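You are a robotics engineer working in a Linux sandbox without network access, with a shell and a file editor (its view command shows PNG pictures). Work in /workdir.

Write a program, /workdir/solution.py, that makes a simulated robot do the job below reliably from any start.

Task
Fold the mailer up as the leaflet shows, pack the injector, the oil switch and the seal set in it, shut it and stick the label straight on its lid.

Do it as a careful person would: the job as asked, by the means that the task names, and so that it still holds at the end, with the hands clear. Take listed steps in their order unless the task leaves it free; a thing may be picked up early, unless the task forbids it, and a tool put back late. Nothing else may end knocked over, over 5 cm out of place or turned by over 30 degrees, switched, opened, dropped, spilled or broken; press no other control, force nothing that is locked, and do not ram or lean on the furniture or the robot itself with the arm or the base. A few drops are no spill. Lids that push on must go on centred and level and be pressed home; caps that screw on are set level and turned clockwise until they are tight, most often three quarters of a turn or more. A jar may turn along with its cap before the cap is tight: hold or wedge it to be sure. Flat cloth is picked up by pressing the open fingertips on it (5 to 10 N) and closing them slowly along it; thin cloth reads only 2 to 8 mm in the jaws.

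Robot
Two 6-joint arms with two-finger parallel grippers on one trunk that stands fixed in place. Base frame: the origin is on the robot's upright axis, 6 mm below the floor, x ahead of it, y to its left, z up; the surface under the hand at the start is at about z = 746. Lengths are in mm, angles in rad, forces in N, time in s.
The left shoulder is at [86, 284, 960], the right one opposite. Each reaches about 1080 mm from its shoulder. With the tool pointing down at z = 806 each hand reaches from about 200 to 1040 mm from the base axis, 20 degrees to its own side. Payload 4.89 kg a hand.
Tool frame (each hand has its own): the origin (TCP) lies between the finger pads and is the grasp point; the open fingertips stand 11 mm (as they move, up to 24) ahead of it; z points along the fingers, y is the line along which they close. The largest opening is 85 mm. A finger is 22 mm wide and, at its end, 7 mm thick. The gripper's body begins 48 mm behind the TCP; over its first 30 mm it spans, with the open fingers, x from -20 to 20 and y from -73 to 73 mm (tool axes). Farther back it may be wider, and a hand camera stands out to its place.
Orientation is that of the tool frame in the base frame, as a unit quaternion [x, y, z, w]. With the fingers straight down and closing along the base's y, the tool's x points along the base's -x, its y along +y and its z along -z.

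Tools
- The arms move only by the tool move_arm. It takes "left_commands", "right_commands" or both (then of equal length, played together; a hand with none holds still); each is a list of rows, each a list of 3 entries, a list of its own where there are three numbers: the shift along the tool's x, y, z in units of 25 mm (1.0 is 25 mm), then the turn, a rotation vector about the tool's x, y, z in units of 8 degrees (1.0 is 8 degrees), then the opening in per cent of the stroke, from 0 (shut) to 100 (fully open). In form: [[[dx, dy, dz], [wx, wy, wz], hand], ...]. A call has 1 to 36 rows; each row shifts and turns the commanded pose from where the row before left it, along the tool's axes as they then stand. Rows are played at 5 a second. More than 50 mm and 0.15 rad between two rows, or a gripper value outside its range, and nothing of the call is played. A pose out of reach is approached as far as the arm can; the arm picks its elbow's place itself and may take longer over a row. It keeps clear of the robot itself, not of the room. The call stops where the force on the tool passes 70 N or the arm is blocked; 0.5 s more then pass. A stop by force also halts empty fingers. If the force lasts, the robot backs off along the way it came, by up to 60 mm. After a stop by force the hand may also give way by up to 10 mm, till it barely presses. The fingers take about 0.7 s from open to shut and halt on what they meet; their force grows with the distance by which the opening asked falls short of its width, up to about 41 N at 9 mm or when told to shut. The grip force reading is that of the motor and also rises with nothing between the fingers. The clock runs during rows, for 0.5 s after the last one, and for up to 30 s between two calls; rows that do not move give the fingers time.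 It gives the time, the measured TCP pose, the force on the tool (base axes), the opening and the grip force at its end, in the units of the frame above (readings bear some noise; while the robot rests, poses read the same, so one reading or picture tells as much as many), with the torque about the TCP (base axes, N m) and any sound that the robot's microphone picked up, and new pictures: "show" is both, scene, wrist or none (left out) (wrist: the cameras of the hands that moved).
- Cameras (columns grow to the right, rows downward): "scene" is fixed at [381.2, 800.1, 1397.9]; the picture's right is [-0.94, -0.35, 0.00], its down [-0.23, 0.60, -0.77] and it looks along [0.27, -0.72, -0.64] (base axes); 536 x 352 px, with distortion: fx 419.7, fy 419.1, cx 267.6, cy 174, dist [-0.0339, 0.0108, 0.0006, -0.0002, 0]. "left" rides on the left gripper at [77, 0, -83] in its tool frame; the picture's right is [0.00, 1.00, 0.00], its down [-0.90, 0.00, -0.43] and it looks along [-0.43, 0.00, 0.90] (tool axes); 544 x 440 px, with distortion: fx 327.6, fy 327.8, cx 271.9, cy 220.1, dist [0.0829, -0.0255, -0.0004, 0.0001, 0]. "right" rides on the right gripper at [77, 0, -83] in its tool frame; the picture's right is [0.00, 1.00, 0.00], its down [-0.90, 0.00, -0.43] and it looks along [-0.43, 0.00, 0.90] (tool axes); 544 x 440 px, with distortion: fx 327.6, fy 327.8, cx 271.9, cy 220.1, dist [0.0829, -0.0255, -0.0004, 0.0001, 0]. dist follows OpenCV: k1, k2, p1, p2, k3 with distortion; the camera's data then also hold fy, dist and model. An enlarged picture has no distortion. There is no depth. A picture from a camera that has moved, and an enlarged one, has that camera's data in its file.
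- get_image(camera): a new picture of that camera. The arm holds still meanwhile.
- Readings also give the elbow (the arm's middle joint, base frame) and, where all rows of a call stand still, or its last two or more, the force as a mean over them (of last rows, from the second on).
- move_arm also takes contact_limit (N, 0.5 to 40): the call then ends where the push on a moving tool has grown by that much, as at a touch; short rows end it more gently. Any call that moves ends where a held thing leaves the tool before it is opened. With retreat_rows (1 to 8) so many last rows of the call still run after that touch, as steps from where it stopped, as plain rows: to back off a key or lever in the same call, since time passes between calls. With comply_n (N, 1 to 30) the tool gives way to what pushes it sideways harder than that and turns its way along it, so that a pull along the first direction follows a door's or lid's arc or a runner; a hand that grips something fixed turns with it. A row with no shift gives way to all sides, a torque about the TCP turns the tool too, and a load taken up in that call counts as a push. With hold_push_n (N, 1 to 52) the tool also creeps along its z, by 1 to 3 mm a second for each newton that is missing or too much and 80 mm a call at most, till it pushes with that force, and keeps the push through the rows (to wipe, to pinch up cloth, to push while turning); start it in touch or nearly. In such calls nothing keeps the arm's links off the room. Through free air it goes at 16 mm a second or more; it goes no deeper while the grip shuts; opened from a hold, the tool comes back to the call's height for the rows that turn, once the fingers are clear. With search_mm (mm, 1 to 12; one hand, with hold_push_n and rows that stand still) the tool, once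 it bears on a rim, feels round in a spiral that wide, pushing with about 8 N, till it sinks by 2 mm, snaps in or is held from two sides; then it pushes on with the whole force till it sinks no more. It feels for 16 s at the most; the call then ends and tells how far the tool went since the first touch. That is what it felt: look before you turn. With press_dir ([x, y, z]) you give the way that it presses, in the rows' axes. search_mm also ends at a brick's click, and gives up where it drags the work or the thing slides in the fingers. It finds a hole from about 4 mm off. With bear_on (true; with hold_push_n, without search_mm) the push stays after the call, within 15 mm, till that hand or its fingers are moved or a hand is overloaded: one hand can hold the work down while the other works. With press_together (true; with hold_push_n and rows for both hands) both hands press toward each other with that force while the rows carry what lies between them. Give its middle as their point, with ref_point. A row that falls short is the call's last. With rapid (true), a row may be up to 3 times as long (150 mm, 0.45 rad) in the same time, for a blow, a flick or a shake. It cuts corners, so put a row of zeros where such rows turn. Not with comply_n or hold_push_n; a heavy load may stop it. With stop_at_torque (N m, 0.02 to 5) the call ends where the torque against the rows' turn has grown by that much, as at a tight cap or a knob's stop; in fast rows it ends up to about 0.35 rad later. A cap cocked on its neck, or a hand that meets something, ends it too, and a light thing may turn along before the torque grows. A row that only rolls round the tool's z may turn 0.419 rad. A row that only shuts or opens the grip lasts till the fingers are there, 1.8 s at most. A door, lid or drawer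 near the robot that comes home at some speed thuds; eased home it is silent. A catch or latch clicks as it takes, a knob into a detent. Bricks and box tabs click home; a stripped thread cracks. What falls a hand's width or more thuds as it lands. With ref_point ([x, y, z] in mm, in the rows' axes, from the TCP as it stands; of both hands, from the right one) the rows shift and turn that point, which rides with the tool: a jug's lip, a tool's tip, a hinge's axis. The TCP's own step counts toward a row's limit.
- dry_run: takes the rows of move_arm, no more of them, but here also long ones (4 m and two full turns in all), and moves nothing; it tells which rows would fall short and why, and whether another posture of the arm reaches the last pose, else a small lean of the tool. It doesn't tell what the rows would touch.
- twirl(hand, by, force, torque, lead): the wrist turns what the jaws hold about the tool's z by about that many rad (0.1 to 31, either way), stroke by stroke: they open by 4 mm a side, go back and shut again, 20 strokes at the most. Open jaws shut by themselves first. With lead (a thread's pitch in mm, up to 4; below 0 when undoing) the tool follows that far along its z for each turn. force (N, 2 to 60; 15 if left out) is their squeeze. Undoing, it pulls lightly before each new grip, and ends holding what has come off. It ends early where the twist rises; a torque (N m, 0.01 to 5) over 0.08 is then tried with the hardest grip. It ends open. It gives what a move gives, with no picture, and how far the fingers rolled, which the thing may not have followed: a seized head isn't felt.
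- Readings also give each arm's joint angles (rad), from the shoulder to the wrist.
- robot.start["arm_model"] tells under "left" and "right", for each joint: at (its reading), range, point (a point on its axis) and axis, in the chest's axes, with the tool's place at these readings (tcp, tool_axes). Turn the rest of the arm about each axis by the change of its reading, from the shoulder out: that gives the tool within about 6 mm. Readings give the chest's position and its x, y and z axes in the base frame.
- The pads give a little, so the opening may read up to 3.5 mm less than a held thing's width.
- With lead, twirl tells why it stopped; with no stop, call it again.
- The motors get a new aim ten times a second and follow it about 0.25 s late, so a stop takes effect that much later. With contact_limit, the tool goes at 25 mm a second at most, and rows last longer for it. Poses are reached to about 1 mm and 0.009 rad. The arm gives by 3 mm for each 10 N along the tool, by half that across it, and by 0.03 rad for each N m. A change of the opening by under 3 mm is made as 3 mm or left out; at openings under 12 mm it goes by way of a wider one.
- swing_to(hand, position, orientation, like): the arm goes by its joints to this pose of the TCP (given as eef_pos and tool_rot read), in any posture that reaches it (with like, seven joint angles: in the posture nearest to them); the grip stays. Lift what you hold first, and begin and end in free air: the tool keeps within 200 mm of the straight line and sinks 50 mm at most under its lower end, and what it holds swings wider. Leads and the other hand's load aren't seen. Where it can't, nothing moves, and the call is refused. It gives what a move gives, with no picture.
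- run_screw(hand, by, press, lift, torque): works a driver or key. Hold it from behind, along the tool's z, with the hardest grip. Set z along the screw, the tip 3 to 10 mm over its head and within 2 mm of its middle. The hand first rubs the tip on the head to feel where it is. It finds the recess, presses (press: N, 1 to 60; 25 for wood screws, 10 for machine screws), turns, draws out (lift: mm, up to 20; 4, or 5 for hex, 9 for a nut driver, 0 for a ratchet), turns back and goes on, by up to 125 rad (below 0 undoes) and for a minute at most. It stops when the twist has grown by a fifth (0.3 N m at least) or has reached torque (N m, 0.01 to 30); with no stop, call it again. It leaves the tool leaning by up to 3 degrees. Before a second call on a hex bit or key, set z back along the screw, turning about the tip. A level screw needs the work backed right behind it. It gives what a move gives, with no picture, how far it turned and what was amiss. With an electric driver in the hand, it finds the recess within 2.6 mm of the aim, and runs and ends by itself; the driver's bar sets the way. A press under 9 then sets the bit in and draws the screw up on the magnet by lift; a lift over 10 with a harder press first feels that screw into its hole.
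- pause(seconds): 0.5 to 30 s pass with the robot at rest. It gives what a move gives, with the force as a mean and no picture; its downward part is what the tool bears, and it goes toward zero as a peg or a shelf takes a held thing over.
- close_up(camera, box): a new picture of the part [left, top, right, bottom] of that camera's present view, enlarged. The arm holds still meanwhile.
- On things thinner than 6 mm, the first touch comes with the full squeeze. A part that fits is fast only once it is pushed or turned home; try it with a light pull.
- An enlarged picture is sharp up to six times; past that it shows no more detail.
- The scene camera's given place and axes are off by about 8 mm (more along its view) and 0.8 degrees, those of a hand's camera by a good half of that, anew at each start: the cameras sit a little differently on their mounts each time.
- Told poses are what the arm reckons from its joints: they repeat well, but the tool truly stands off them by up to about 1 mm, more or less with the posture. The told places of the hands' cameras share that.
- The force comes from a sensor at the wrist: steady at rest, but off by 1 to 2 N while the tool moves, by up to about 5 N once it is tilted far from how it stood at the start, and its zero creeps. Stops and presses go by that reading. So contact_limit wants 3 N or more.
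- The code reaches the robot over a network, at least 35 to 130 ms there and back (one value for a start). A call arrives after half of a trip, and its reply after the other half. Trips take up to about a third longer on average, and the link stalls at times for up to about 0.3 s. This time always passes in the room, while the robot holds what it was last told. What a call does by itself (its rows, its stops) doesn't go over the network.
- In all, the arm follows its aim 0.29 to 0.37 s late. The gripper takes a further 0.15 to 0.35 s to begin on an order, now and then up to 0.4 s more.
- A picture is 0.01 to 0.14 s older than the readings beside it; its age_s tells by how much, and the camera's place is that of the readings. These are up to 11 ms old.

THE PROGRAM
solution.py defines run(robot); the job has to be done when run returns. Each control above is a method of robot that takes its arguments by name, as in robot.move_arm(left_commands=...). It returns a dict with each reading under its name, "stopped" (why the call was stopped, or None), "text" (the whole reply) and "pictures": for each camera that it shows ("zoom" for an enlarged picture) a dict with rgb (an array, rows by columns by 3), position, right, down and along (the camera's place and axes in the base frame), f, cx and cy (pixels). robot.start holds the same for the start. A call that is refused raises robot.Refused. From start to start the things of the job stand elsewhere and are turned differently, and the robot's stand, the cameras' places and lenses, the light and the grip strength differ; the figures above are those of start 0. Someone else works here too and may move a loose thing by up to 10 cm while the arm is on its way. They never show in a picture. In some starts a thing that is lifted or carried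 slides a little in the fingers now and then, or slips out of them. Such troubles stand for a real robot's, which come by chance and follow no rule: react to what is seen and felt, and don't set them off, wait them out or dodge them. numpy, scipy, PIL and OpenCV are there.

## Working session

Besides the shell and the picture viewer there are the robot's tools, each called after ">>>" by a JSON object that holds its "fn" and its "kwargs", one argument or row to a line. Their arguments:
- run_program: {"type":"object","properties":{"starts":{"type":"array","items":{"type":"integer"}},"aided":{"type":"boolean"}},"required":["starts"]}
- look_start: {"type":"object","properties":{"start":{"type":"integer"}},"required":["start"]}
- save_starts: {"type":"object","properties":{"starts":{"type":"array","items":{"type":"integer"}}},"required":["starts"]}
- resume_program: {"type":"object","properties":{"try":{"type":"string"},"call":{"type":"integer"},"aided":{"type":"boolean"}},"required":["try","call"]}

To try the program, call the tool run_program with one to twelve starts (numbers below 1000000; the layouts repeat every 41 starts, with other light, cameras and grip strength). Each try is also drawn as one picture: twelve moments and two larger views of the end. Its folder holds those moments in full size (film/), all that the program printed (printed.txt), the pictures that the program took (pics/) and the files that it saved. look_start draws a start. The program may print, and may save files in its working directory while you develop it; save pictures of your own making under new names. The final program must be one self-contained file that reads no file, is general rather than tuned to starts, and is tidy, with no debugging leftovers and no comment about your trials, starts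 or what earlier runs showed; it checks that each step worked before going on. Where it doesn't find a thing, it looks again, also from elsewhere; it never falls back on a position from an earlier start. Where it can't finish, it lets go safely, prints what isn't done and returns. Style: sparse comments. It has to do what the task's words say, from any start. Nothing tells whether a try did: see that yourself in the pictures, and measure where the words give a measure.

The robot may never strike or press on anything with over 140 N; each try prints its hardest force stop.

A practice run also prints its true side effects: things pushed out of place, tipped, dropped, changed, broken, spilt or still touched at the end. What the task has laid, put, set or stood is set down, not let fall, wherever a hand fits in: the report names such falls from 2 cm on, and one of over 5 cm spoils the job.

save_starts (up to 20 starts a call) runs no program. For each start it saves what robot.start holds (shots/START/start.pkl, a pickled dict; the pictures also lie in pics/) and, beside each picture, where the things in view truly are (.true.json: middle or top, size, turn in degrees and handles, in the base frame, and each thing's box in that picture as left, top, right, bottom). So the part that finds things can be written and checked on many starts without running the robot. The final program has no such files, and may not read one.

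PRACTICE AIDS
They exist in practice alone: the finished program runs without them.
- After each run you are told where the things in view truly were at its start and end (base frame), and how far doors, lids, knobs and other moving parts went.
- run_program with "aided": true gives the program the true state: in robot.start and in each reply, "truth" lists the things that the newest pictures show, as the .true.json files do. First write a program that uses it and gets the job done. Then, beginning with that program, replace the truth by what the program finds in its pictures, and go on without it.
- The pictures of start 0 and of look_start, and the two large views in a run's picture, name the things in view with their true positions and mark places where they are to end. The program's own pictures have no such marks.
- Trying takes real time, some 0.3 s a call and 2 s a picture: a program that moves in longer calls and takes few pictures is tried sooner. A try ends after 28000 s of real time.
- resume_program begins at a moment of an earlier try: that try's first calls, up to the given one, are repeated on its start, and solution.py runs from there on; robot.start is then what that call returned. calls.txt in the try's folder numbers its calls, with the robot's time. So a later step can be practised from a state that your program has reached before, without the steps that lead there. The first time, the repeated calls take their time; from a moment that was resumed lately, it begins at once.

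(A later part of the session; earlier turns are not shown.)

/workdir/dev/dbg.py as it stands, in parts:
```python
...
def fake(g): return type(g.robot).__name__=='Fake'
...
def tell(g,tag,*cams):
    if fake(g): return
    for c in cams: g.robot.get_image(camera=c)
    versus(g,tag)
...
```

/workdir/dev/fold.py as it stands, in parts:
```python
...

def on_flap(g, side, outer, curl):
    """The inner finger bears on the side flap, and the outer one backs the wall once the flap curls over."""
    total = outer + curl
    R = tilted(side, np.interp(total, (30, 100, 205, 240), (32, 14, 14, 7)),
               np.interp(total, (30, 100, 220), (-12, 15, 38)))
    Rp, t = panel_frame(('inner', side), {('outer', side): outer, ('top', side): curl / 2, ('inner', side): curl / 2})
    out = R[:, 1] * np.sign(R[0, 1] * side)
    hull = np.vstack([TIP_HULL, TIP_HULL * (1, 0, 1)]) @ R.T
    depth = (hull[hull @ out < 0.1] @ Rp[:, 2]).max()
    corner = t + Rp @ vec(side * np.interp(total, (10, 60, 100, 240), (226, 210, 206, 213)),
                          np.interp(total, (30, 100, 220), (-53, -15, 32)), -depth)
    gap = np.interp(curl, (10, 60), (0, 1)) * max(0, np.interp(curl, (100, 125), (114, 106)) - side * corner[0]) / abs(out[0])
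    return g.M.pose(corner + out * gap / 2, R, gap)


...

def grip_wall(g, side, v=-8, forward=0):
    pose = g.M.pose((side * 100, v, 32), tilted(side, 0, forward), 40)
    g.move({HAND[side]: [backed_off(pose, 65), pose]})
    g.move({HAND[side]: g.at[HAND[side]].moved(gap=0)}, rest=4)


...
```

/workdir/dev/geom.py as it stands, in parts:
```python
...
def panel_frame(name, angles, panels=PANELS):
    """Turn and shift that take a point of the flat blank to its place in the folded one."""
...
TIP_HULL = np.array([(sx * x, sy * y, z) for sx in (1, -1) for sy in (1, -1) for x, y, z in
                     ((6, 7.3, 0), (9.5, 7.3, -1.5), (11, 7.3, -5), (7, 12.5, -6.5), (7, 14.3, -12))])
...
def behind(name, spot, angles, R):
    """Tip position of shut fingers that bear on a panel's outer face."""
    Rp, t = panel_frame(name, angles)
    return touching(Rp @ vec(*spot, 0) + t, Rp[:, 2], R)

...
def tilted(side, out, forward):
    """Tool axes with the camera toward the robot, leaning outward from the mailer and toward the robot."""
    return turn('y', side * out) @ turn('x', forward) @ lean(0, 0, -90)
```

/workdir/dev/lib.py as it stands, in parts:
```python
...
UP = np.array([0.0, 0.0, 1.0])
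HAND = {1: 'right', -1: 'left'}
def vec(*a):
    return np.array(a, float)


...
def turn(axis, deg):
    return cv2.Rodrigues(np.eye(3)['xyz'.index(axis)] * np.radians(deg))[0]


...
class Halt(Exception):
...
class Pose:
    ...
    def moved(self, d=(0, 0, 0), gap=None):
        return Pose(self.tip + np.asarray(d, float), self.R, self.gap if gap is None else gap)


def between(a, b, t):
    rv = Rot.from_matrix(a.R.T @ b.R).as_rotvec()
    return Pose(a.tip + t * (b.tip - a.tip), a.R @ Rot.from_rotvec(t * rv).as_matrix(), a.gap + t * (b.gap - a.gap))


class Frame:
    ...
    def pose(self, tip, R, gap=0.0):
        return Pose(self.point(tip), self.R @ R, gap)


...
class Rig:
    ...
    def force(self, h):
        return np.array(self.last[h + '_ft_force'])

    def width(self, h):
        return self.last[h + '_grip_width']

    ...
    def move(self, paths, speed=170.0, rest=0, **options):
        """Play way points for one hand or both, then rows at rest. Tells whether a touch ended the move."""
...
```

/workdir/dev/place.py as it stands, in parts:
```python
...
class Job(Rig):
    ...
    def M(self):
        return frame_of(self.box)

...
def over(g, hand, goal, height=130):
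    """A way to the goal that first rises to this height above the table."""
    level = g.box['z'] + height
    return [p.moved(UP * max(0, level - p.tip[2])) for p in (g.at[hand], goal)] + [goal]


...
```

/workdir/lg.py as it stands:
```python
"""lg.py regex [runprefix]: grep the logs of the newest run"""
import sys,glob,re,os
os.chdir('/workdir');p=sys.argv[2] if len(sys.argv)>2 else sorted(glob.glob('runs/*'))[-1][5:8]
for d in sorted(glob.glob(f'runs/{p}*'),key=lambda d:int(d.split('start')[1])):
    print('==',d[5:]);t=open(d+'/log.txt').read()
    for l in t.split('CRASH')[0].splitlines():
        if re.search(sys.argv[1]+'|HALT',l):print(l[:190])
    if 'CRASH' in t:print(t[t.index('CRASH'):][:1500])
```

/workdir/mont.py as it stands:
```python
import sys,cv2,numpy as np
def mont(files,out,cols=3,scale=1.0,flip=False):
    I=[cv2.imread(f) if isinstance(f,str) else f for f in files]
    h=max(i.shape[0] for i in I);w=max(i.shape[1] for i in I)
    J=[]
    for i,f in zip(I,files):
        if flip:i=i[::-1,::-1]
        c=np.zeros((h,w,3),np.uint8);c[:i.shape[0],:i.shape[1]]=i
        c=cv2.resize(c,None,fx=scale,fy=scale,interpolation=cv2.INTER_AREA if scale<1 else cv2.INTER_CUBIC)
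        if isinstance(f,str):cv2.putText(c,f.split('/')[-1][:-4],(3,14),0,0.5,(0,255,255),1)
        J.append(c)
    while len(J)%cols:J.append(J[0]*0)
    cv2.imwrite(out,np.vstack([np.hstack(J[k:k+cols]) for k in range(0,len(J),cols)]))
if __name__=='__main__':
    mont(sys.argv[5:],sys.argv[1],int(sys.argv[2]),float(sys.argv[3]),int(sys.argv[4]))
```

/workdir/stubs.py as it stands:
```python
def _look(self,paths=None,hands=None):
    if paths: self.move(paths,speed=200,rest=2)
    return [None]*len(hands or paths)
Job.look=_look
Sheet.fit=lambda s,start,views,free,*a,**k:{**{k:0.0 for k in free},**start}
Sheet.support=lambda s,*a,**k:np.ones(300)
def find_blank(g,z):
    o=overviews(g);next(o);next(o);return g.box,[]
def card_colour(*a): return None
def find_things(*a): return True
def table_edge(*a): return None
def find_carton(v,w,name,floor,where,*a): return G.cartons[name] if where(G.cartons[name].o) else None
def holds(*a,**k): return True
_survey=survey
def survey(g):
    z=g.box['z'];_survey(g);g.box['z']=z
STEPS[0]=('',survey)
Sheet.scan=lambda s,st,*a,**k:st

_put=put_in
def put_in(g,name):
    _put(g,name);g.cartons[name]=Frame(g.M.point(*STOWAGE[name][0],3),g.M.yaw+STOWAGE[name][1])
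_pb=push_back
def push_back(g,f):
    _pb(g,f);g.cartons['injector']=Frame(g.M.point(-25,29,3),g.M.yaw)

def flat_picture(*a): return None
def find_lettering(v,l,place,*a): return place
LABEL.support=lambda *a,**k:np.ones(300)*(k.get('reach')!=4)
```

```bash
cd /workdir && cat dev/pack.py dev/shut.py dev/label.py; cat off.py reach.py; ls
```

```text
# name: (where it is set down in the box, its turn there, whether it is gripped across its width)
STOWAGE = {'injector': ((-25, -1), 0, True), 'oil switch': ((54, -12), 90, True), 'seal set': ((-20, -20), 0, False)}
INJECTOR_ROW = 29.0


def in_box(g, p):
    return (abs(g.M.local(p)[:2]) < (92, 58)).all()


def lookout(g, side, forward=5):
    return viewpoint(g.M, (side * 25, -5, 35), 380, tilted(side, 32, forward))


def inspect(g):
    """Look into the open box: update its place and return the cartons that lie in it."""
    views = g.look({HAND[s]: over(g, HAND[s], lookout(g, s), 100) for s in HAND})
    measure(g, views, {})
    found = {name: find_carton(views, g.whites, name, g.box['z'] + 3, lambda p: in_box(g, p), 9) for name in CARTONS}
    for n, f in found.items(): carton_note(g, n, f)  # DEBUG
    return {name: frame for name, frame in found.items() if frame}


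def put_in(g, name):
    (u, v), yaw, across = STOWAGE[name]
    grip, lane, slid = pick(g, name, across, depth=11), min(v, -18), 0.0

    def at(*place):
        pose = max((setting(grip, g.cartons[name], Frame(g.M.point(place), g.M.yaw + yaw + k)) for k in (0, 180)),
                   key=lambda p: p.R[:, 0] @ g.M.R @ (-1, -1, 0))
        return pose.moved(-slid * pose.R[:, 0])

    gate = g.M.point(-180, lane, 77)
    own, other = g.look({'left': [grip.moved(UP * 42), at(-240, lane, 43), at(-180, lane, 77)]}, ('left', 'right'))
    seen = find_carton([own], g.whites, name, gate[2], lambda p: np.linalg.norm(p - gate) < 40, 7)
    carton_note(g, name, seen)  # DEBUG
    if seen and np.linalg.norm(seen.o - gate) > 3:
        slid = (seen.o - gate) @ g.at['left'].R[:, 0]
    measure(g, [other], {})
    if holds(g, name, across):
        g.move({'left': [at(u, lane, 77), at(u, lane, 45)]}, speed=120)
    if holds(g, name, across):
        g.move({'left': [at(u, v, 29), at(u, v, 0)]}, speed=25, contact_limit=6)
        tell(g, 'down', 'left', 'right')  # DEBUG
    g.move({'left': g.at['left'].moved(UP, gap=grip.gap + 11)}, rest=3)
    forward = lane - g.M.local(g.at['left'].tip)[1]
    g.move({'left': [g.at['left'].moved(g.M.R @ d) for d in ((0, 0, 22), (0, forward, 45), (0, forward, 85))]})


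def push_back(g, injector):
    """Push the injector toward the back wall with two fingers."""
    (u, v, _), R = g.M.local(injector.o), tilted(-1, 9, 0)
    u, start, end = np.clip(u, -30, -20), max(v - 40, -41), INJECTOR_ROW - 34
    g.move({'left': g.M.pose((u, start, 100), R, 32)})
    grip_wall(g, 1)
    g.move({'left': g.M.pose((u, start, 36), R, 32)})
    if not g.move({'left': g.M.pose((u, start, 12), R, 32)}, speed=25, contact_limit=6):
        g.move({'left': g.M.pose((u, end, 12), R, 32)}, speed=30, rest=1)
    g.move({'left': [g.at['left'].moved(g.M.R @ (0, -2, 25)), g.M.pose((u, -25, 100), R, 32)]})
    let_go(g, 'right', 30)


def pack(g):
    g.move({'left': lookout(g, -1)})
    shift_box(g, 1, bench(g))
    let_go(g, 'right', 30)
    packed = inspect(g)
    for name in STOWAGE:
        for _ in range(4):
            if name not in packed:
                put_in(g, name)
            elif name == 'injector' and g.M.local(packed[name].o)[1] < INJECTOR_ROW - 4:
                push_back(g, packed[name])
            else:
                break
            packed = inspect(g)
        if name not in packed:
            raise Halt('the %s is not in the box' % name)


def spot_on(name, spot, angles, face=0.0):
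    """A point of a panel in the box's frame; the outer face is at 0, the inner at 3."""
    R, t = panel_frame(name, {'back': 89.3, **angles})
    return R @ vec(*spot, face) + t


def tuck_grip(g, side, tuck, r, gap):
    """The jaws astride the tuck flap, their tips this far from its crease."""
    R = turn('x', tuck) @ slant(side, 22, 0, 0)
    return g.M.pose(spot_on('tuck', (side * 35, 242.3 + r), {'tuck': tuck}, 1.5), R, gap)


def pinch_tuck(g, side):
    g.move({HAND[side]: [tuck_grip(g, side, 0, r, 44) for r in (85, 24)]})
    g.move({HAND[side]: tuck_grip(g, side, 0, 24, 0)}, rest=4)


def on_wing(g, side, angle):
    R = tilted(side, np.interp(angle, (0, 160), (38, 30)), np.interp(angle, (0, 60, 160), (-8, 12, 22)))
    return g.M.pose(behind(('wing', side), (side * 134, 200), {'back': 89.3, ('wing', side): angle}, R), R)


def fold_wing(g, side):
    """Bend a wing well past square while the other hand holds the lid."""
    hand, wing, bend = HAND[side], ('wing', side), 157
    pinch_tuck(g, -side)
    for _ in range(4):
        start = g.box[wing] - 20
        g.move({hand: [on_wing(g, side, start).moved(g.M.R @ (side * 70, 0, 90)), on_wing(g, side, start)]})
        g.box[wing] = bend
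        g.move({hand: [on_wing(g, side, a) for a in np.linspace(start, bend, 12)]}, speed=60, rest=30)
        tell(g, 'held %d' % bend, hand, 'scene')  # DEBUG
        g.box[wing] = 93
        g.move({hand: [on_wing(g, side, a) for a in np.linspace(bend, 60, 6)]}, speed=70)
        measure(g, g.look({hand: [backed_off(g.at[hand], 70), lookout(g, side)]}), {wing: (-20, 125)})
        if g.box[wing] > 88:
            return
        bend = min(172, bend + 1.3 * (94 - g.box[wing]))
    raise Halt('the %s wing does not stay folded' % hand)


def release_tuck(g, side, tuck):
    g.move({HAND[side]: tuck_grip(g, side, tuck, 24, 40)}, rest=3)
    g.move({HAND[side]: [tuck_grip(g, side, tuck, 85, 40), lookout(g, side)]})


def fold_wings(g):
    fold_wing(g, -1)
    release_tuck(g, 1, 0)
    fold_wing(g, 1)


def fold_tuck(g):
    """Break the tuck flap's crease, but leave it the spring that will hold the lid shut."""
    grip_wall(g, 1, -25, 22)
    g.box['tuck'] = 84
    g.move({'left': [tuck_grip(g, -1, a, 24, 0) for a in np.linspace(0, 84, 12)]}, rest=15)
    tell(g, 'held', 'right', 'scene')  # DEBUG
    g.box['tuck'] = 42
    g.move({'left': [tuck_grip(g, -1, a, 24, 0) for a in np.linspace(84, 42, 7)]})
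    release_tuck(g, -1, 42)
    g.move({'right': g.at['right'].moved(gap=36)}, rest=3)
    g.move({'right': backed_off(g.at['right'], 110)})
    measure(g, g.look({HAND[s]: lookout(g, s, -14) for s in HAND}), {'tuck': (10, 90)})


def astride(g, lid, tuck, r, b):
    """One fingertip on the tuck flap and one on the lid, this far from the crease between them."""
    front, back = [spot_on(name, (0, 242.3 + d), {'lid': lid, 'tuck': tuck}) for name, d in (('tuck', r), ('lid', -b))]
    span = back - front
    R = turn('x', np.degrees(np.arctan2(span[2], span[1]))) @ lean(15, 0, 0)
    return g.M.pose((front + back) / 2 - 1.2 * R[:, 2], R, np.linalg.norm(span))


def swing_lid(g):
    """Bring the lid over, bending the tuck flap in far enough to pass inside the front wall."""
    R = lean(34, 145, 125)
    stop = g.M.pose(behind('back', (0, 103), {'back': 89.3}, R), R)
    g.move({'left': [stop.moved(g.M.R @ d) for d in ((-170, -40, 130), (-150, 30, 40))]})
    first = astride(g, 0, 92, 36, 12)
    g.move({'right': [first.moved(g.M.R @ (0, 14, z), 56) for z in (85, 56)]})
    g.box.update(tuck=92)  # DEBUG
    g.move({'right': [first.moved(g.M.R @ (0, 12, 22), 56), first.moved(g.M.R @ (0, 8, 8), 54), first]}, speed=40, rest=1)
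    tell(g, 'first', 'right')  # DEBUG
    g.box.update(lid=20)  # DEBUG
    g.move({'right': [astride(g, 10, 92, 36, 15), astride(g, 20, 92, 36, 20)]}, speed=50)
    g.move({'left': stop.moved(g.M.R @ (0, 20, 0))}, speed=100)
    g.move({'left': stop}, speed=40)
    stages = np.array([(20, 92, 36, 20), (58, 112, 35, 45), (65, 112, 35, 50), (70, 106, 34, 50),
                       (80, 96, 15, 55), (88, 91, -1, 60)])
    for a, b in zip(stages, stages[1:]):
        g.box.update(lid=b[0], tuck=b[1])
        g.move({'right': [astride(g, *s) for s in np.linspace(a, b, 7)[1:]]}, speed=50)
        tell(g, 'lid %d F %s' % (b[0], (g.force('right') @ g.M.R).round()), 'right')  # DEBUG
    g.move({'right': g.at['right'].moved(UP * 40), 'left': stop.moved(g.M.R @ (0, 20, 10))})


def shut(g):
    swing_lid(g)
    R = tilted(1, 10, 0)
    measure(g, g.look({HAND[s]: over(g, HAND[s], lookout(g, s)) for s in HAND}), {'lid': (0, 96)})
    if g.box['lid'] < 74:
        raise Halt('the lid does not stay shut')
    g.box.update(lid=91, tuck=89)
    g.move({'right': [above(g.M, (0, -45), R, z) for z in (130, 90)]})
    g.move({'right': above(g.M, (0, -45), R, 54)}, speed=20, contact_limit=10)
    g.move({'right': g.at['right']}, rest=15)
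    tell(g, 'pressed', 'right')  # DEBUG
    if g.M.local(g.measured('right').tip)[2] > 67:
        raise Halt('the lid does not go down')
    g.move({'right': g.at['right'].moved(UP * 20)}, speed=30)


LABEL_PLACE = (20, 1.5, 62.5)
PINCHES = [turn('x', 90 - slope) @ lean(skew, 0, 0) for slope, skew in ((35, 0), (45, 0), (40, -22), (55, -35))]


def on_label(frame, R, shift=(0, 0, 0), roll=0, gap=0):
    """The jaws on the label's front right corner, which they bend up; roll lifts its right end."""
    fold, Q = vec(18.3, 0, 0), turn('y', -roll)
    tip = vec(40, -15.3, 1.2) - 20 * unit(R[:, 2] * (0, 1, 1))
    return frame.pose(fold + Q @ (tip - fold) + shift, Q @ R, gap)


def flat_picture(view, origin, R, margin=0):
    """The lettered part of a label that lies in this plane, at one pixel to the millimetre."""
    u, v = np.meshgrid(np.arange(-50.0 - margin, 51 + margin), np.arange(-13.0 - margin, 43 + margin))
    return view.sample(view.blue, view.project(origin + np.dstack([u, v]) @ R[:, :2].T))


def find_lettering(view, lettering, place, slope=0):
    """The frame of the label, which lies near this place with its front raised by the slope."""
    raised, best = turn('x', -slope), []
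    origin = place.point(vec(0, 46, 1) - 46 * raised[:, 1])
    for yaw in np.arange(-25, 25.1, 0.5):
        picture = flat_picture(view, origin, place.R @ raised @ turn('z', yaw), 35)
        _, score, _, (u, v) = cv2.minMaxLoc(cv2.matchTemplate(picture, lettering, cv2.TM_CCOEFF_NORMED))
        best.append((score, u - 35, v - 35, yaw))
    score, u, v, yaw = max(best)
    note('lettering', np.round(max(best), 2))  # DEBUG
    return Frame(place.point(turn('z', yaw) @ (u, v, 0)), place.yaw + yaw) if score > 0.5 else None


def locate_label(g):
    """Update the label's place on the feeder and return a picture of its lettering."""
    wider = overviews(g)
    for _ in range(4):
        square = Frame(frame_of(g.label).o, -90)
        views = [g.look({'right': over(g, 'right', viewpoint(square, (0, 0, 0), 250, tilted(1, out, 20)))})[0]
                 for out in (22, -4)]
        state = LABEL.fit(g.label, views, PLACE, (14, 8, 4, 2.5, 2))
        note('label support %.2f' % LABEL.support(state, views).mean())  # DEBUG
        if LABEL.support(state, views).mean() > 0.7:
            g.label = state
            return flat_picture(views[1], frame_of(state).o, frame_of(state).R)
        g.label = spot_label(next(wider), g.whites, g.box['z']) or g.label
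    raise Halt('the label was not found on its feeder')


def peel_path(place, R):
    return [on_label(place, R, shift, roll) for shift, roll in
            [((0, 0, 0), a) for a in range(5, 31, 5)] + [((0, 0, 10), 30), ((0, 5, 25), 30)]]


def peel(g):
    """Take the label off its feeder, starting at its right end. Returns the tool's axes on it and its lettering."""
    for _ in range(4):
        lettering = locate_label(g)
        L = frame_of(g.label)
        R = next((R for R in PINCHES if g.reaches('right', [on_label(L, R, (0, -32, -15))] + peel_path(L, R))), None)
        if R is None:
            raise Halt('the label is out of reach')
        drop = vec(40, -39, -8) + 9 * abs(R[:, 1]) - L.local(on_label(L, R).tip)
        views = g.look({'right': [on_label(L, R, drop + (0, -22, z), gap=18) for z in (70, 25)]})
        note('label support %.2f' % LABEL.support(g.label, views, reach=6).mean())  # DEBUG
        if LABEL.support(g.label, views, reach=6).mean() < 0.6:
            continue
        g.move({'right': [on_label(L, R, d, gap=18) for d in (drop - (0, 22, 0), drop, (0, 0, 0))]}, speed=30, rest=1)
        g.move({'right': on_label(L, R)}, rest=4)
        lab(g, 'shut', L)  # DEBUG
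        if g.move({'right': peel_path(L, R)}, speed=15, contact_limit=10):
            g.move({'right': on_label(L, R)}, speed=15)
            open_on_label(g, L, R)
            continue
        lab(g, 'peeled', L)  # DEBUG
        g.move({'right': [on_label(L, R, (0, 30, z)) for z in (55, 85)]}, speed=50, rest=2)
        lab(g, 'hanging', L)  # DEBUG
        if LABEL.support(g.label, g.look(hands=['right']), reach=4).mean() < 0.6:
            return R, lettering
    raise Halt('the label would not come off its feeder')


def open_on_label(g, frame, R):
    clear = on_label(frame, R, 3 * abs(R[:, 1]), gap=14)
    g.move({'right': clear}, rest=4)
    g.move({'right': backed_off(clear, 35)}, speed=25)


def lay_label(g, R, lettering):
    """Set the hanging label's rear edge on the lid and swing the rest down about it."""
    def swing(*slopes):
        return [on_label(aimed, R, (0, 61 * (1 - cosd(a)), 61 * sind(a))) for a in slopes]

    aimed = Frame(g.M.point(LABEL_PLACE), g.M.yaw)
    g.move({'right': swing(55)[0].moved(g.M.R @ (90, 0, 50))}, speed=120)
    measure(g, g.look({'left': lookout(g, -1)}), {})
    aimed = place = Frame(g.M.point(LABEL_PLACE), g.M.yaw)
    for attempt in range(4):
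        g.move({'right': swing(55)[0].moved(UP * 25)}, speed=100)
        g.move({'right': swing(55, 40, 30, 20, 12)}, speed=30, rest=2)
        seen = find_lettering(g.look(hands=['left'])[0], lettering, place, 12)
        lab(g, 'low', place)  # DEBUG
        if not seen:
            raise Halt('the label was lost on the way')
        if attempt == 3 or (np.linalg.norm(seen.o - place.o) < 4 and abs(seen.yaw - place.yaw) < 2):
            break
        g.move({'right': swing(20, 30, 40, 55) + [swing(55)[0].moved(UP * 25)]}, speed=30)
        aimed = Frame(place.point(seen.local(aimed.o)), aimed.yaw + place.yaw - seen.yaw)
    g.move({'right': swing(6, 0)}, speed=20)
    return place, aimed


def stick_label(g):
    R, lettering = peel(g)
    place, aimed = lay_label(g, R, lettering)
    aside, upright = tilted(-1, 25, -10), tilted(-1, 0, 0)
    g.move({'left': [above(place, (-8, 4), aside, z) for z in (60, 8)]})
    g.move({'left': above(place, (-8, 4), aside, -4)}, speed=20, rest=1)
    open_on_label(g, aimed, R)
    g.move({'right': [g.at['right'].moved(g.M.R @ (60, 0, 50)), lookout(g, 1)]})
    g.move({'left': g.at['left'].moved(UP * 16)}, speed=30)
    for v in (0, 32, -32):
        dabs = [above(place, (u, v), upright, z + v / 40) for u in (0, -38, 38) for z in [8] + 4 * [-5.5] + [8]]
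        g.move({'left': dabs}, speed=35)
        lab(g, 'dabbed', place)  # DEBUG
    views = g.look({HAND[s]: over(g, HAND[s], lookout(g, s)) for s in HAND})
    measure(g, views, {'lid': (60, 96)})
    place = Frame(g.M.point(LABEL_PLACE), g.M.yaw)
    seen = find_lettering(views[0], lettering, place, -1.5)
    if not seen or abs(seen.yaw - place.yaw) > 4 or np.linalg.norm(seen.o - place.o) > 12:
        raise Halt('the label does not sit straight on the lid')
"""off.py FIRST LAST layouts... : kinematic check of the stages with perfect perception"""
import sys,os,pickle,model,numpy as np
from multiprocessing import Pool
FILES=[f+'.py' for f in 'lib geom see place fold pack shut label main dbg exp'.split() if os.path.exists(f'/workdir/dev/{f}.py')]
L=pickle.load(open('/workdir/layouts.pkl','rb'))
L[90]={**L[16],'edge':(400,-97)};L[91]={**L[16],'edge':(400,-83)};L[92]={**L[21],'edge':(600,-97)}
L[93]={**L[2],'edge':(400,-97)}
def one(n):
    ns=model.load(*FILES);l=L[n];Frame=ns['Frame'];z=l['z']
    f=model.Fake(ns,pickle.load(open(f'/workdir/shots/{n if n<90 else 16}/start.pkl','rb')),verbose=False);g=f.rig=ns['Job'](f)
    exec(open('/workdir/stubs.py').read(),ns)
    g.box=dict(zip(('x','y','yaw'),l['mailer']),z=z);g.label=dict(zip(('x','y','yaw'),l['label']),z=z+75);g.edge=f.edge=Frame((l['edge'][0],0,z),l['edge'][1])
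    g.cartons={k:Frame((*l[k][:2],z),l[k][2]) for k in ns['CARTONS']};ns['G']=g
    F=ns['feeder'](g);P=np.mgrid[-60:61:10,-59:60:9.8,5:76:10].reshape(3,-1).T;P=P[(abs(P[:,0])>55)|(abs(P[:,1])>55)|(P[:,2]>70)]
    f.extra={'feeder':P@F.R.T+F.o,'label':np.mgrid[-55:56:10,-82:-59:7,75:76].reshape(3,-1).T@F.R.T+F.o}
    names=[s.__name__ for _,s in ns['STEPS']];t0=0
    try:
        for i,(_,s) in enumerate(ns['STEPS'][:names.index(sys.argv[2])+1]):
            f.quiet=i<names.index(sys.argv[1])
            s(g)
            if f.quiet:t0=f.t
    except ns['Halt'] as e: print(n,'HALT',e)
    return n,f.issues,f.t-t0
if __name__=='__main__':
    R=Pool(2).map(one,[int(a) for a in sys.argv[3:]] or list(L))
    model.summary([(n,type('F',(),{'issues':i})) for n,i,t in R],40);print('time',[round(t) for _,_,t in R])
"""ok(hand, fn(g)->[poses]) : which extreme workplaces fail"""
import model,numpy as np,pickle,os
ns=model.load(*[f+'.py' for f in 'lib geom see place fold pack shut label'.split() if os.path.exists(f'/workdir/dev/{f}.py')]);globals().update(ns)
W=[]
L=pickle.load(open('/workdir/layouts.pkl','rb'))
class G: pass
for n,l in L.items():
    g=G();g.label=dict(zip(('x','y','yaw'),l['label']),z=l['z']+75);g.edge=Frame((l['edge'][0],0,l['z']),l['edge'][1]);g.M=workplace(g);g.n=n;g.box={};W.append(g)
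X=[]
for x,yaw,y,z in ((400,-83,0,731),(400,-97,0,750),(400,-83,150,731),(400,-97,150,750),(600,-97,150,731),(600,-83,150,750),(600,-83,0,750)):
    g=G();g.edge=Frame((x,0,z),yaw);g.M=Frame(g.edge.point(-y,OVERHANG,0),yaw);g.n='%d/%d/%d'%(x,-yaw,y);g.box={};X.append(g)
def ok(hand,fn,S=X):
    out=''
    for g in S:
        a=model.Arm(hand);P=fn(g);h=Pose(g.M.point(0,50,200),DOWN,0)
        for t in (0,.5): q=between(h,P[0],t);a.ik(q.tcp,q.R)
        out+='.' if all(model.feasible(a,p) for p in P) else 'X'
    return out
__pycache__
dev
hm.sh
layouts.pkl
lg.py
lg.sh
lq.sh
mk.py
mk.sh
model.py
mont.py
off.py
old
ortho0.py
ortho1.py
pics
reach.py
rm.py
runs
shots
solution.py
start0
stubs.py
vt.py
zm.sh
```

```bash
cd /workdir && cat model.py lq.sh hm.sh; awk '/STAGE right_latch/,/STAGE left_wall/' runs/047_start1/log.txt | cut -c1-170; awk '/STAGE left_roll/,/STAGE pack/' runs/047_start1/log.txt | cut -c1-170;  awk '/STAGE left_roll/,/STAGE pack/' runs/047_start21/log.txt | cut -c1-170
```

```text
"""Offline kinematics and clearance checks."""
import pickle,os,sys,re
import numpy as np,cv2
from scipy.spatial.transform import Rotation as Rot
def load(*files):
    ns={}
    cwd=os.getcwd(); os.chdir('/tmp')
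    exec(compile(''.join(open('/workdir/dev/'+f).read() for f in files),'sol','exec'),ns); os.chdir(cwd)
    return ns
START=pickle.load(open('/workdir/shots/0/start.pkl','rb'))
IDX=[0,1,3,4,5,6]
def rod(a,t):
    K=np.array([[0,-a[2],a[1]],[a[2],0,-a[0]],[-a[1],a[0],0]]);return np.eye(3)+np.sin(t)*K+(1-np.cos(t))*K@K
class Arm:
    def __init__(s,h):
        m=START['arm_model'][h]; s.q0=np.array(m['at'])[IDX]; s.rng=np.array(m['range'])[IDX]
        s.P=np.array(m['point'])[IDX]+[0,0,960]; s.A=np.array(m['axis'])[IDX]; s.A/=np.linalg.norm(s.A,axis=1)[:,None]
        s.tcp=np.array(m['tcp'])+[0,0,960]; s.R=np.array(m['tool_axes']).T; s.q=s.q0.copy(); s.rng[2,1]=np.radians(159)
    def fk(s,q):
        R=np.eye(3);t=np.zeros(3);P=[];A=[]
        for p,a,d in zip(s.P,s.A,q-s.q0):
            P.append(R@p+t);A.append(R@a);r=rod(a,d);t=t+R@(p-r@p);R=R@r
        return R@s.tcp+t,R@s.R,np.array(P),np.array(A)
    def ik(s,p,R):
        q=s.q.copy()
        for i in range(30):
            t,r,P,A=s.fk(q);e=np.r_[(p-t)/300,Rot.from_matrix(R@r.T).as_rotvec()]
            if np.abs(e).max()<1e-4:break
            J=np.vstack([np.cross(A,t-P).T/300,A.T]);d=np.linalg.solve(J.T@J+1e-4*np.eye(6),J.T@e)
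            q=np.clip(q+d/max(1,np.abs(d).max()/.3),s.rng[:,0],s.rng[:,1])
        s.q=q;return np.abs(e).max()*300
    def capsules(s):
        t,r,P,A=s.fk(s.q);z=r[:,2]
        lat=P[4]-P[3];lat/=np.linalg.norm(lat);wc=t-z*242;ax=wc-P[4];ax/=np.linalg.norm(ax)
        return {'upper':(P[1],P[2]+lat*131,58),'fore':(P[2],P[3],42),'w1':(P[3]-lat*15,P[4],42),'w2':(P[4]-ax*15,wc,42),'w3':(wc-z*15,t-z*141,40)}
def tipl(g): return np.sqrt(57.5**2-(g/2-5.5)**2)-33
def box(P,lo,hi):
    lo,hi=np.array(lo),np.array(hi);d=np.abs(P-(lo+hi)/2)-(hi-lo)/2
    return np.linalg.norm(np.maximum(d,0),axis=1)+np.minimum(d.max(1),0)
def seg(P,a,b):
    a,b=np.array(a,float),np.array(b,float);t=np.clip((P-a)@(b-a)/((b-a)@(b-a)),0,1);return np.linalg.norm(P-a-t[:,None]*(b-a),axis=1)
def ext(d2,d1): return np.hypot(np.maximum(d2,0),np.maximum(d1,0))+np.minimum(np.maximum(d1,d2),0)
def grip_sdf(P,gap):
    Q=P.copy();Q[:,1]=np.abs(Q[:,1]);h=gap/2;z=tipl(gap);X=np.abs(P[:,0])
    return {'pad':ext(box(Q[:,[0,2]],(-6,z-33),(6,z-5))-5,np.abs(Q[:,1]-h-3.65)-3.65),'backing':box(Q,(-7,h+7,z-40),(7,h+14,z-7.5)),
     'knuckle':ext(seg(Q[:,1:],(h+8,z-45),(h+27,z-52))-6.5,X-13.5),
     'link':np.minimum(ext(seg(Q[:,1:],(h+8,z-50),(13,-78))-6.5,X-19.5),ext(seg(Q[:,1:],(h+27,z-52),(59+3*gap/85,-72-22*gap/85))-6.5,X-16)),
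     'palm':np.minimum(box(Q,(-21,-44,-105),(21,44,-70)),box(Q,(-21,-20,-70),(21,20,-49))),
     'body':ext(np.hypot(P[:,0],P[:,1])-38,np.abs(P[:,2]+150)-47),
     'cam':box(Q,(62,-21,-125),(102,21,-86)),'sbox':box(Q,(-58,-16,-130),(-34,16,-88))}
_c={}
def grip_cloud(gap):
    k=int(round(gap/5))*5
    if k not in _c:
        G=np.mgrid[-60:106:5,-80:81:5,-200:26:5].reshape(3,-1).T.astype(float)
        d=np.min(list(grip_sdf(G,k).values()),0);_c[k]=G[(d<0.5)&(d>-4.5)][::2]
    return _c[k]
def panel_clouds(ns):
    out={}
    for n,(_,_,_,poly) in ns['PANELS'].items():
        p=np.array(poly,'f4');pts=[a+(b-a)*t for a,b in zip(p,np.roll(p,-1,0)) for t in np.arange(0,1,3/max(3,np.linalg.norm(b-a)))]
        pts+=[(x,y) for x in np.arange(p[:,0].min(),p[:,0].max(),7) for y in np.arange(p[:,1].min(),p[:,1].max(),7) if cv2.pointPolygonTest(p,(float(x),float(y)),False)>0]
        out[n]=np.c_[np.array(pts),np.full(len(pts),1.5)]
    return out
class Fake:
    """Plays rows kinematically and reports reach, arm-arm, table and mailer clearances."""
    class Refused(Exception): pass
    def __init__(s,ns,start=START,near=4,verbose=True):
        s.ns=ns;s.start=start;s.arm={h:Arm(h) for h in ('left','right')};s.t=0;s.near=near;s.verbose=verbose
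        s.p={h:np.array(start[h+'_eef_pos']) for h in s.arm};s.R={h:Rot.from_quat(start[h+'_tool_rot']).as_matrix() for h in s.arm};s.g={h:85. for h in s.arm}
        s.clouds=panel_clouds(ns);s.rig=None;s.extra={};s.issues=[]
        for h in s.arm:s.arm[h].ik(s.p[h],s.R[h])
    def reply(s):
        r={'stopped':None,'text':'time_s','time_s':s.t}
        for h in s.arm: r.update({h+'_eef_pos':s.p[h].tolist(),h+'_tool_rot':Rot.from_matrix(s.R[h]).as_quat().tolist(),h+'_ft_force':[0,0,10],h+'_grip_width':s.g[h],h+'_joint angles':np.insert(s.arm[h].q,2,0).tolist()})
        return r
    def get_image(s,**k): return {}
    close_up=get_image
    def dry_run(s,**k):
        import copy
        (h,c),=k.items();h=h.split('_')[0];a=copy.deepcopy(s.arm[h]);p,R=s.p[h],s.R[h]
        for d,w,g in c:
            p0,R0=p,R
            for t in (.25,.5,.75,1):
                p=p0+R0@np.array(d)*25*t;R=R0@Rot.from_rotvec(np.radians(np.array(w)*8*t)).as_matrix()
                if not feasible(a,type('P',(),dict(tcp=p,R=R))): return {'text':'fall short'}
        return {'text':''}
    def pause(s,**k): return s.reply()
    def move_arm(s,left_commands=None,right_commands=None,**k):
        cmd={h:c for h,c in (('left',left_commands),('right',right_commands)) if c};W={}
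        def low(key,d,lim):
            if d<lim and d<W.get(key,(1e9,))[0]:W[key]=(d,i)
        M=M1=s.rig.M;M0=getattr(s,'M0',M);s.M0=M;ang={k:v for k,v in s.rig.box.items() if k in s.clouds}
        cl=dict(s.extra);old=getattr(s,'old',ang);s.old=dict(ang)
        N=len(next(iter(cmd.values())))
        NM=max([i+1 for c in cmd.values() for i,r in enumerate(c) if np.abs(r[0]).max()>1e-9]+[1])
        for i in range(min(N,NM+1)):
            if not s.quiet and (i==0 or old!=ang or (M0.o!=M1.o).any()):
                tt=min(1,(i+1)/NM);M=s.ns['Frame'](M0.o+tt*(M1.o-M0.o),M0.yaw+tt*s.ns['wrap'](M1.yaw-M0.yaw)) if np.linalg.norm(M1.o-M0.o)<300 and ang else M1;an={n:old.get(n,0)*(1-tt)+tt*ang.get(n,0) for n in s.clouds}
                for n,c in s.clouds.items():
                    R,t=s.ns['panel_frame'](n,an);cl[n]=(c@R.T+t)@M.R.T+M.o
            for h,c in cmd.items():
                d,w,g=c[i];d=np.array(d)*25;w=np.radians(np.array(w)*8)
                assert np.linalg.norm(d)<=50 and np.linalg.norm(w)<=.15,(d,w)
                s.p[h]=s.p[h]+s.R[h]@d;s.R[h]=s.R[h]@Rot.from_rotvec(w).as_matrix();s.g[h]=g*.85
                a=s.arm[h];e=a.ik(s.p[h],s.R[h]);low(h[0]+' REACH',-e,-1)
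                if s.quiet: continue
                mg=np.minimum(a.q-a.rng[:,0],a.rng[:,1]-a.q);low(h[0]+' JOINT%d'%mg.argmin(),np.degrees(mg.min()),4)
                P=a.fk(a.q)[2];low(h[0]+' SHOULDER',min(min(seg(np.linspace(p,q,6),P[0]-[0,0,160],P[0]).min(),seg(np.linspace(p,q,6),P[0],P[1]).min())-r for k,(p,q,r) in a.capsules().items() if k[0]=='w')-125,8)
                low(h[0]+' SING',np.degrees(abs(np.arcsin(np.sin(a.q[4])))),15)
                for n,c in cl.items():
                    L=(c-s.p[h])@s.R[h];L=L[(np.abs(L[:,:2]).max(1)<115)&(L[:,2]<35)&(L[:,2]>-210)]
                    if len(L):
                        D={k:v.min()-1.5 for k,v in grip_sdf(L,s.g[h]).items()}
                        nm=n if isinstance(n,str) else n[0]+'+-'[n[1]<0]
                        low(h[0]+' tip/'+nm,min(D.pop('pad'),D.pop('backing')),s.near or 10)
                        k2=min(D,key=D.get);low(h[0]+' '+k2.upper()+'/'+nm,D[k2],s.near or 10)
                allc=np.vstack(list(cl.values()))[::3]
                for k2,(p,q,r) in a.capsules().items(): low(h[0]+' '+k2.upper()+'/things',seg(allc,p,q).min()-r,15)
                if M is not None:
                    G=grip_cloud(s.g[h]);G=G[G[:,2]<-15]@s.R[h].T+s.p[h];G=G[s.edge.local(G)[:,1]>0]
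                    if len(G):low(h[0]+' TABLE',G[:,2].min()-M.o[2],8)
                for k2,(p,q,r) in a.capsules().items():
                    pts=np.linspace(p,q,8);E=s.edge.local(pts);low(h[0]+' %s/TABLE'%k2,np.hypot(np.minimum(E[:,1],0),np.maximum(E[:,2],0)).min()-r,20)
                    if k2!='upper': low(h[0]+' %s/TRUNK'%k2,min(box(pts,(-130,-520,700),(150,520,800)).min(),seg(pts,(0,0,700),(0,0,1600)).min()-30)-r-35,10)
            if s.quiet: continue
            C={h:s.arm[h].capsules() for h in s.arm}
            for h,o in (('left','right'),('right','left')):
                G=grip_cloud(s.g[h])@s.R[h].T+s.p[h]
                for k2,(p,q,r) in C[o].items():
                    low('ARMS',seg(G,p,q).min()-r,25)
                    for k3,(p3,q3,r3) in C[h].items(): low('ARMS',seg(np.linspace(p3,q3,12),p,q).min()-r-r3,25)
            if np.linalg.norm(s.p['left']-s.p['right'])<330: low('HANDS',np.min(list(grip_sdf((G-s.p['left'])@s.R['left'],s.g['left']).values())),20)
        s.t+=N/5+.6
        f=sys._getframe(1);where=[]
        while f and len(where)<2:
            if f.f_code.co_filename=='sol' and f.f_code.co_name not in('move','look'):where.append('%s:%d'%(f.f_code.co_name,f.f_lineno-f.f_code.co_firstlineno))
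            f=f.f_back
        if not os.environ.get('TIP'): W={k:v for k,v in W.items() if ' tip/' not in k}
        if W and not s.quiet:
            s.issues.append((where,W))
            if s.verbose:print('<'.join(where),'(%d)'%N,'; '.join('%s %.0f@%d'%(k,*v) for k,v in W.items()))
        return s.reply()
def summary(fakes,top=25):
    A={}
    for tag,f in fakes:
        for where,W in f.issues:
            for k,v in W.items():
                a=A.setdefault('<'.join(where),{}).setdefault(k,[1e9,None,set()]);a[2].add(tag)
                if v[0]<a[0]:a[0],a[1]=v[0],tag
    for w,D in list(A.items())[:top]:
        D={k:a for k,a in D.items() if not re.search(os.environ.get('SKIP','^$'),w+' '+k)}
        if D: print((w+' '+'; '.join('%s %.0f'%(k,a[0])+(' x%d@%s'%(len(a[2]),a[1]) if len(a[2])<len(fakes) else '') for k,a in D.items()))[:230])
def things(s):
    import json
    return {t['name']:t for c in ('scene','left','right') for t in json.load(open(f'/workdir/shots/{s}/pics/000_{c}.true.json'))['things']}
def feasible(a,pose):
    e=a.ik(pose.tcp,pose.R);P=a.fk(a.q)[2];C=a.capsules()
    if e>1: return False
    for k,(p,q,r) in C.items():
        pts=np.linspace(p,q,8)
        if k[0]=='w' and min(seg(pts,P[0]-[0,0,160],P[0]).min(),seg(pts,P[0],P[1]).min())-r<125: return False
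        if k!='upper' and box(pts,(-130,-520,700),(150,520,800)).min()-r<35: return False
    return True
#!/bin/bash
python3 /workdir/lg.py "$1" $2 | sed 's/[LR]inner=9. \?//g; s/[LR]top=8. \?//g; s/stopped in row \([0-9]*\).*as was asked.*/TOUCH@\1/; s/stopped in row \([0-9]*\).*left the tool.*/LEFT@\1/' | cut -c1-140
#!/bin/bash
cd /workdir; python3 mont.py /tmp/a.png ${1:-4} ${2:-0.6} 0 $(ls $(ls -d runs/* | tail -1)/pics/*.png | tail -${3:-12})
STAGE right_latch 108 t=215
t=217.8 | r 98,32,31 e -2,0,-1 F -2,-1,-5 g 16.1
SEE closed 13.6 err 2.0,0.0,2.8 -0.5d t1 | Lbe=-8 Rinner=114 Rtop=56 back=81 front=81
t=220.1 | r 101,33,18 e 1,1,11 F 5,0,22 g 10.0
t=221.4 | r 101,33,17 e 1,1,15 F 7,-3,32 g 9.2
t=222.5 | r 101,33,16 e 1,1,18 F 6,-3,40 g 9.2
t=223.5 | r 101,32,15 e 1,0,20 F 6,-2,45 g 9.2
t=224.6 | r 101,32,14 e 1,0,22 F 6,-1,51 g 9.2 heard: click, click
t=225.7 | r 101,32,14 e 0,0,0 F 0,1,0 g 10.0 stopped in row 1 (right hand): the held thing left the tool; the commanded pose is now the measured one
t=227.4 | r 100,32,20 e 0,0,0 F 1,0,0 g 25.9 | l -43,13,5 e 0,1,6 F 1,-1,16 g 0.0
t=229.3 | r 100,10,95 e 0,0,0 F 1,0,0 g 30.0
t=230.3 | l -43,12,28 e 0,0,-1 F 0,0,0 g 0.0
t=232.0 | l -150,10,129 e 0,0,-1 F 0,0,0 g 0.0
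STAGE left_wall 120 t=232
STAGE left_roll 139 t=278
t=281.7 | l -250,-53,-26 e 0,0,-1 F 1,0,0 g 0.0
t=282.7 | l -229,-54,-32 e 1,-1,-1 F 1,1,-1 g 0.0
t=286.2 | l -107,-16,104 e 0,-1,-1 F -1,0,0 g 0.0
SEE flap 10 F0 err -0.5,1.8,0.8 -0.2d t0 | Linner=6 Ltop=7 Rinner=98 Rtop=82
t=289.8 | l -89,31,28 e 1,-1,0 F 1,0,3 g 34.4
SEE flap 150 F3 err -0.6,2.8,0.8 -0.2d t0 | Linner=49 Ltop=99 Rinner=99 Rtop=82
t=293.2 | l -96,31,31 e 4,-1,-1 F 10,-1,0 g 23.6
SEE closed 18.7 err -3.6,2.6,2.8 -0.2d t1 | Linner=64 Ltop=97 Rinner=99 Rtop=82
t=295.6 | l -96,31,26 e 4,-1,19 F 5,-8,41 g 23.6
t=296.8 | l -95,32,23 e 5,0,21 F 5,-5,47 g 24.4
t=297.9 | l -94,32,17 e 6,0,19 F 5,-3,41 g 24.8
t=298.9 | l -95,32,16 e 5,0,21 F 5,-2,44 g 24.8
t=300.0 | l -95,32,14 e 5,0,22 F 6,-5,52 g 24.8
t=301.1 | l -95,32,14 e 5,0,25 F 7,-3,53 g 24.8
t=303.1 | l -99,32,19 e 1,0,-1 F 4,-1,0 g 27.1
t=306.2 | l -100,31,30 e 0,-1,-2 F 1,-1,-3 g 10.8
SEE closed 9.8 err -1.6,2.8,6.8 -0.2d t3 | Linner=109 Ltop=69 Rinner=99 Rtop=82
t=308.5 | l -99,32,17 e 1,0,10 F 0,-2,24 g 10.3
t=309.8 | l -99,32,16 e 1,0,14 F -1,-3,34 g 10.3
t=310.9 | l -99,32,16 e 1,0,18 F -1,-3,42 g 10.3
t=311.9 | l -99,32,16 e 1,0,21 F -2,-3,48 g 10.3
t=313.0 | l -99,32,15 e 1,0,23 F -3,-3,55 g 10.3
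t=314.8 | l -100,31,18 e 0,-1,-2 F 0,0,0 g 25.9
t=317.9 | l -100,31,30 e 0,-1,-2 F 1,-1,-3 g 9.6
SEE closed 19.6 err -0.5,1.8,3.8 -0.2d t1 | Linner=104 Ltop=76 Rinner=100 Rtop=81
t=320.2 | l -99,32,20 e 1,0,13 F -4,-4,29 g 9.6 heard: click, click
t=321.5 | l -99,32,17 e 1,0,15 F -4,-2,33 g 9.6
t=322.6 | l -99,32,15 e 1,0,17 F -5,-2,38 g 9.6
t=324.4 | l -99,31,18 e 1,-1,-2 F 0,-1,0 g 26.4
t=326.3 | l -99,9,93 e 1,-1,-2 F 0,0,-1 g 29.5
STAGE pack 171 t=326
STAGE left_roll 139 t=287
t=290.4 | l -249,-56,-24 e 1,-3,2 F 0,1,0 g 0.0
t=291.6 | l -229,-55,-30 e 1,-2,1 F 0,0,-1 g 0.0
t=295.1 | l -107,-17,107 e 0,-2,2 F 0,0,0 g 0.0
SEE flap 10 F0 err -0.4,1.3,0.4 0.0d t0 | Linner=6 Ltop=7 Rinner=99 Rtop=81
t=298.9 | l -88,29,30 e 1,-3,2 F 2,-1,3 g 34.5
SEE flap 150 F3 err -0.3,2.3,0.4 0.0d t0 | Linner=48 Ltop=99 Rinner=100 Rtop=81
t=303.1 | l -99,29,33 e 1,-3,1 F 5,-1,0 g 14.5
SEE closed 12.9 err -1.3,2.4,1.4 0.0d t1 | Linner=102 Ltop=71 Rinner=100 Rtop=81
t=305.6 | l -99,30,16 e 1,-2,9 F 2,1,17 g 9.5 heard: click, click
t=306.9 | l -99,30,15 e 1,-2,13 F 1,-1,25 g 9.5
t=308.1 | l -99,30,14 e 1,-2,16 F 0,-1,33 g 9.5
t=309.2 | l -99,29,13 e 1,-3,18 F -3,-4,38 g 9.5
t=311.1 | l -99,29,20 e 1,-3,0 F 1,0,0 g 25.5
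t=313.1 | l -100,7,96 e 0,-3,1 F 0,0,0 g 29.5
STAGE pack 155 t=313
```

```bash
cd /workdir && python3 - <<'E'
s=open('dev/fold.py').read()
a=s.index('def on_flap');b=s.index('def grip_wall')
new='''def under_flap(g, side, outer):
    """The shut fingers lift the side flap, at first with their narrow side, which keeps them off the table's edge."""
    R = tilted(side, np.interp(outer, (20, 90), (30, 14)), np.interp(outer, (20, 90), (-11, 15)))
    R = R @ turn('z', side * np.interp(outer, (15, 75), (90, 0)))
    spot = side * np.interp(outer, (0, 20, 50, 90), (233, 222, 210, 206)), np.interp(outer, (20, 90), (-54, -15))
    curl = min(outer, 10) / 2
    return g.M.pose(behind(('inner', side), spot, {('outer', side): outer, ('top', side): curl, ('inner', side): curl}, R), R)


def on_flap(g, side, curl):
    """The inner finger bears on the upright side flap, and the outer one backs the wall as the flap curls over."""
    R = tilted(side, np.interp(curl, (115, 150), (14, 7)), np.interp(curl, (10, 130), (15, 38)))
    Rp, t = panel_frame(('inner', side), {('outer', side): 90, ('top', side): curl / 2, ('inner', side): curl / 2})
    out = R[:, 1] * np.sign(R[0, 1] * side)
    hull = np.vstack([TIP_HULL, TIP_HULL * (1, 0, 1)]) @ R.T
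    depth = (hull[hull @ out < 0.1] @ Rp[:, 2]).max()
    corner = t + Rp @ vec(side * np.interp(curl, (10, 150), (206, 213)), np.interp(curl, (10, 130), (-15, 32)), -depth)
    span = max(0, np.interp(curl, (100, 125), (114, 106)) - side * corner[0])
    gap = np.interp(curl, (10, 60), (0, span)) / abs(out[0])
    return g.M.pose(corner + out * gap / 2, R, gap)


def roll_side(g, side):
    hand, under = HAND[side], under_flap(g, side, 0)
    beside = under.moved(side * 22 * g.M.R[:, 0])
    g.move({hand: [beside.moved(UP * 110), beside.moved(UP * 30)]})
    if g.move({hand: beside}, speed=25, contact_limit=10):
        raise Halt('the %s flap does not overhang the table' % hand)
    g.move({hand: under}, speed=50)
    tell(g, 'under', hand)  # DEBUG
    g.box.update({('outer', side): 90, ('top', side): 5, ('inner', side): 5})
    g.move({hand: [under_flap(g, side, a) for a in range(10, 91, 10)]}, speed=80)
    tell(g, 'flap up', hand, 'scene')  # DEBUG
    g.box.update({('top', side): 75, ('inner', side): 75})
    g.move({hand: [on_flap(g, side, a) for a in (10, 30, 50, 70, 85, 105, 120, 135, 150)]}, speed=50)
    tell(g, 'curled F%.0f' % g.force(hand)[2], hand, 'scene')  # DEBUG


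def latch_side(g, side):
    """Squeeze the wall flat, and press its rolled edge with the palm until both tabs click into their slots."""
    def at(z, gap):
        return g.M.pose((side * 100, 32, z), tilted(side, 0, 38), gap)

    hand, g.clicks = HAND[side], 0
    g.clicks = 2 * fake(g)  # DEBUG
    for gap in (6, 5, 0, 5, 0, 0):
        # Closing on the way up keeps the tabs off the floor.
        g.move({hand: [between(g.at[hand], at(32, gap), t) for t in np.linspace(0.1, 1, 8)]}, rest=4)
        tell(g, 'closed %s' % g.last.get(hand + '_finger_force'), hand)  # DEBUG
        if gap and g.width(hand) > 21:
            g.move({hand: [at(32, 32)] * 3 + [at(20, 32), at(20, 26)]}, rest=2)
            continue
        for z in (7, 2, -2, -5, -8, -11):
            g.move({hand: at(z, gap)}, speed=20, rest=1)
            if g.force(hand)[2] > (25 if g.clicks > 1 else 55):
                break
        g.move({hand: [at(20, gap), at(20, 26)]}, rest=2)
        if g.clicks > 1:
            break
    else:
        raise Halt('the tabs of the %s wall did not click home' % hand)
    tell(g, 'clicked', hand)  # DEBUG
    g.move({hand: at(-7, 26)}, speed=20, rest=15)
    tell(g, 'flattened', hand)  # DEBUG
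    g.box.update({(n, side): 90 for n in ('top', 'inner', 'front ear', 'back ear')}, front=88, back=88)
    g.move({hand: [at(20, 26), g.M.pose((side * 100, 10, 95), tilted(side, 0, 20), 30)]})


'''
open('dev/fold.py','w').write(s[:a]+new+s[b:])
E
time python3 off.py right_wall left_roll 1 2 13 16 21 90 91 92 93
```

```text
fold_ears:10<right_wall:1 r LINK/back ear+ -2; r SBOX/wing+ -1; r W3/things 15
fold_ears:13<right_wall:1 r SBOX/wing+ -1; r W3/things 15; r LINK/back ear+ -1
latch_side:9<right_latch:1 r LINK/outer+ 1; r LINK/top+ -0; r KNUCKLE/inner+ -3; r KNUCKLE/top+ 1; r KNUCKLE/outer+ -0
latch_side:15<right_latch:1 r LINK/outer+ -0; r KNUCKLE/top+ -0; r KNUCKLE/inner+ -4; r LINK/front ear+ 3; r KNUCKLE/outer+ -0; r LINK/top+ -0; r LINK/inner+ -7; r PALM/front ear+ -11; r PALM/outer+ -12; r PALM/top+ -12; r KNUCKLE
latch_side:18<right_latch:1 r LINK/front ear+ 3; r KNUCKLE/outer+ -0; r PALM/top+ -1; r LINK/inner+ -7; r PALM/front ear+ 4; r PALM/outer+ 1; r KNUCKLE/inner+ -0
latch_side:24<right_latch:1 r PALM/front ear+ -11; r PALM/outer+ -12; r PALM/top+ -12; r PALM/inner+ -12
latch_side:27<right_latch:1 r PALM/front ear+ 4; r PALM/outer+ 1; r PALM/top+ -1; r PALM/inner+ 0
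fold_ears:10<left_wall:4 l SBOX/wing- -5; l LINK/back ear- -3; l W3/things 9; l SBOX/lid 4
fold_ears:13<left_wall:4 l SBOX/lid 4; l SBOX/wing- -5; l W3/things 9; l LINK/back ear- -2; l KNUCKLE/back ear- 3
latch_side:9<left_roll:2 l LINK/outer- -0; l LINK/top- -0; l KNUCKLE/inner- -2
latch_side:15<left_roll:2 l KNUCKLE/outer- -0; l KNUCKLE/top- -0; l LINK/inner- -7; l LINK/front ear- 3; l LINK/outer- -0; l LINK/top- -0; l PALM/front ear- -12; l PALM/outer- -12; l PALM/top- -12; l KNUCKLE/back ear- 3; l KNUCKLE
latch_side:18<left_roll:2 l LINK/front ear- 3; l LINK/outer- -0; l LINK/top- -0; l LINK/inner- -6; l PALM/outer- 1; l PALM/top- -0; l PALM/inner- -1
latch_side:24<left_roll:2 l PALM/front ear- -11; l PALM/outer- -12; l PALM/top- -12; l PALM/inner- -12
latch_side:27<left_roll:2 l PALM/outer- 1; l PALM/top- 0; l PALM/inner- -1
fold_ears:14<left_wall:4 l SHOULDER -9 x1@91; l JOINT2 3 x1@91
fold_ears:8<left_wall:4 l JOINT2 4 x1@91; l SHOULDER -3 x1@91
fold_ears:14<right_wall:1 r JOINT2 4 x1@93; r SHOULDER -4 x1@93
fold_ears:8<right_wall:1 r SHOULDER 2 x1@93
time [148, 148, 148, 148, 148, 148, 148, 148, 148]
real	0m23.985s
user	0m41.868s
sys	0m0.300s
```

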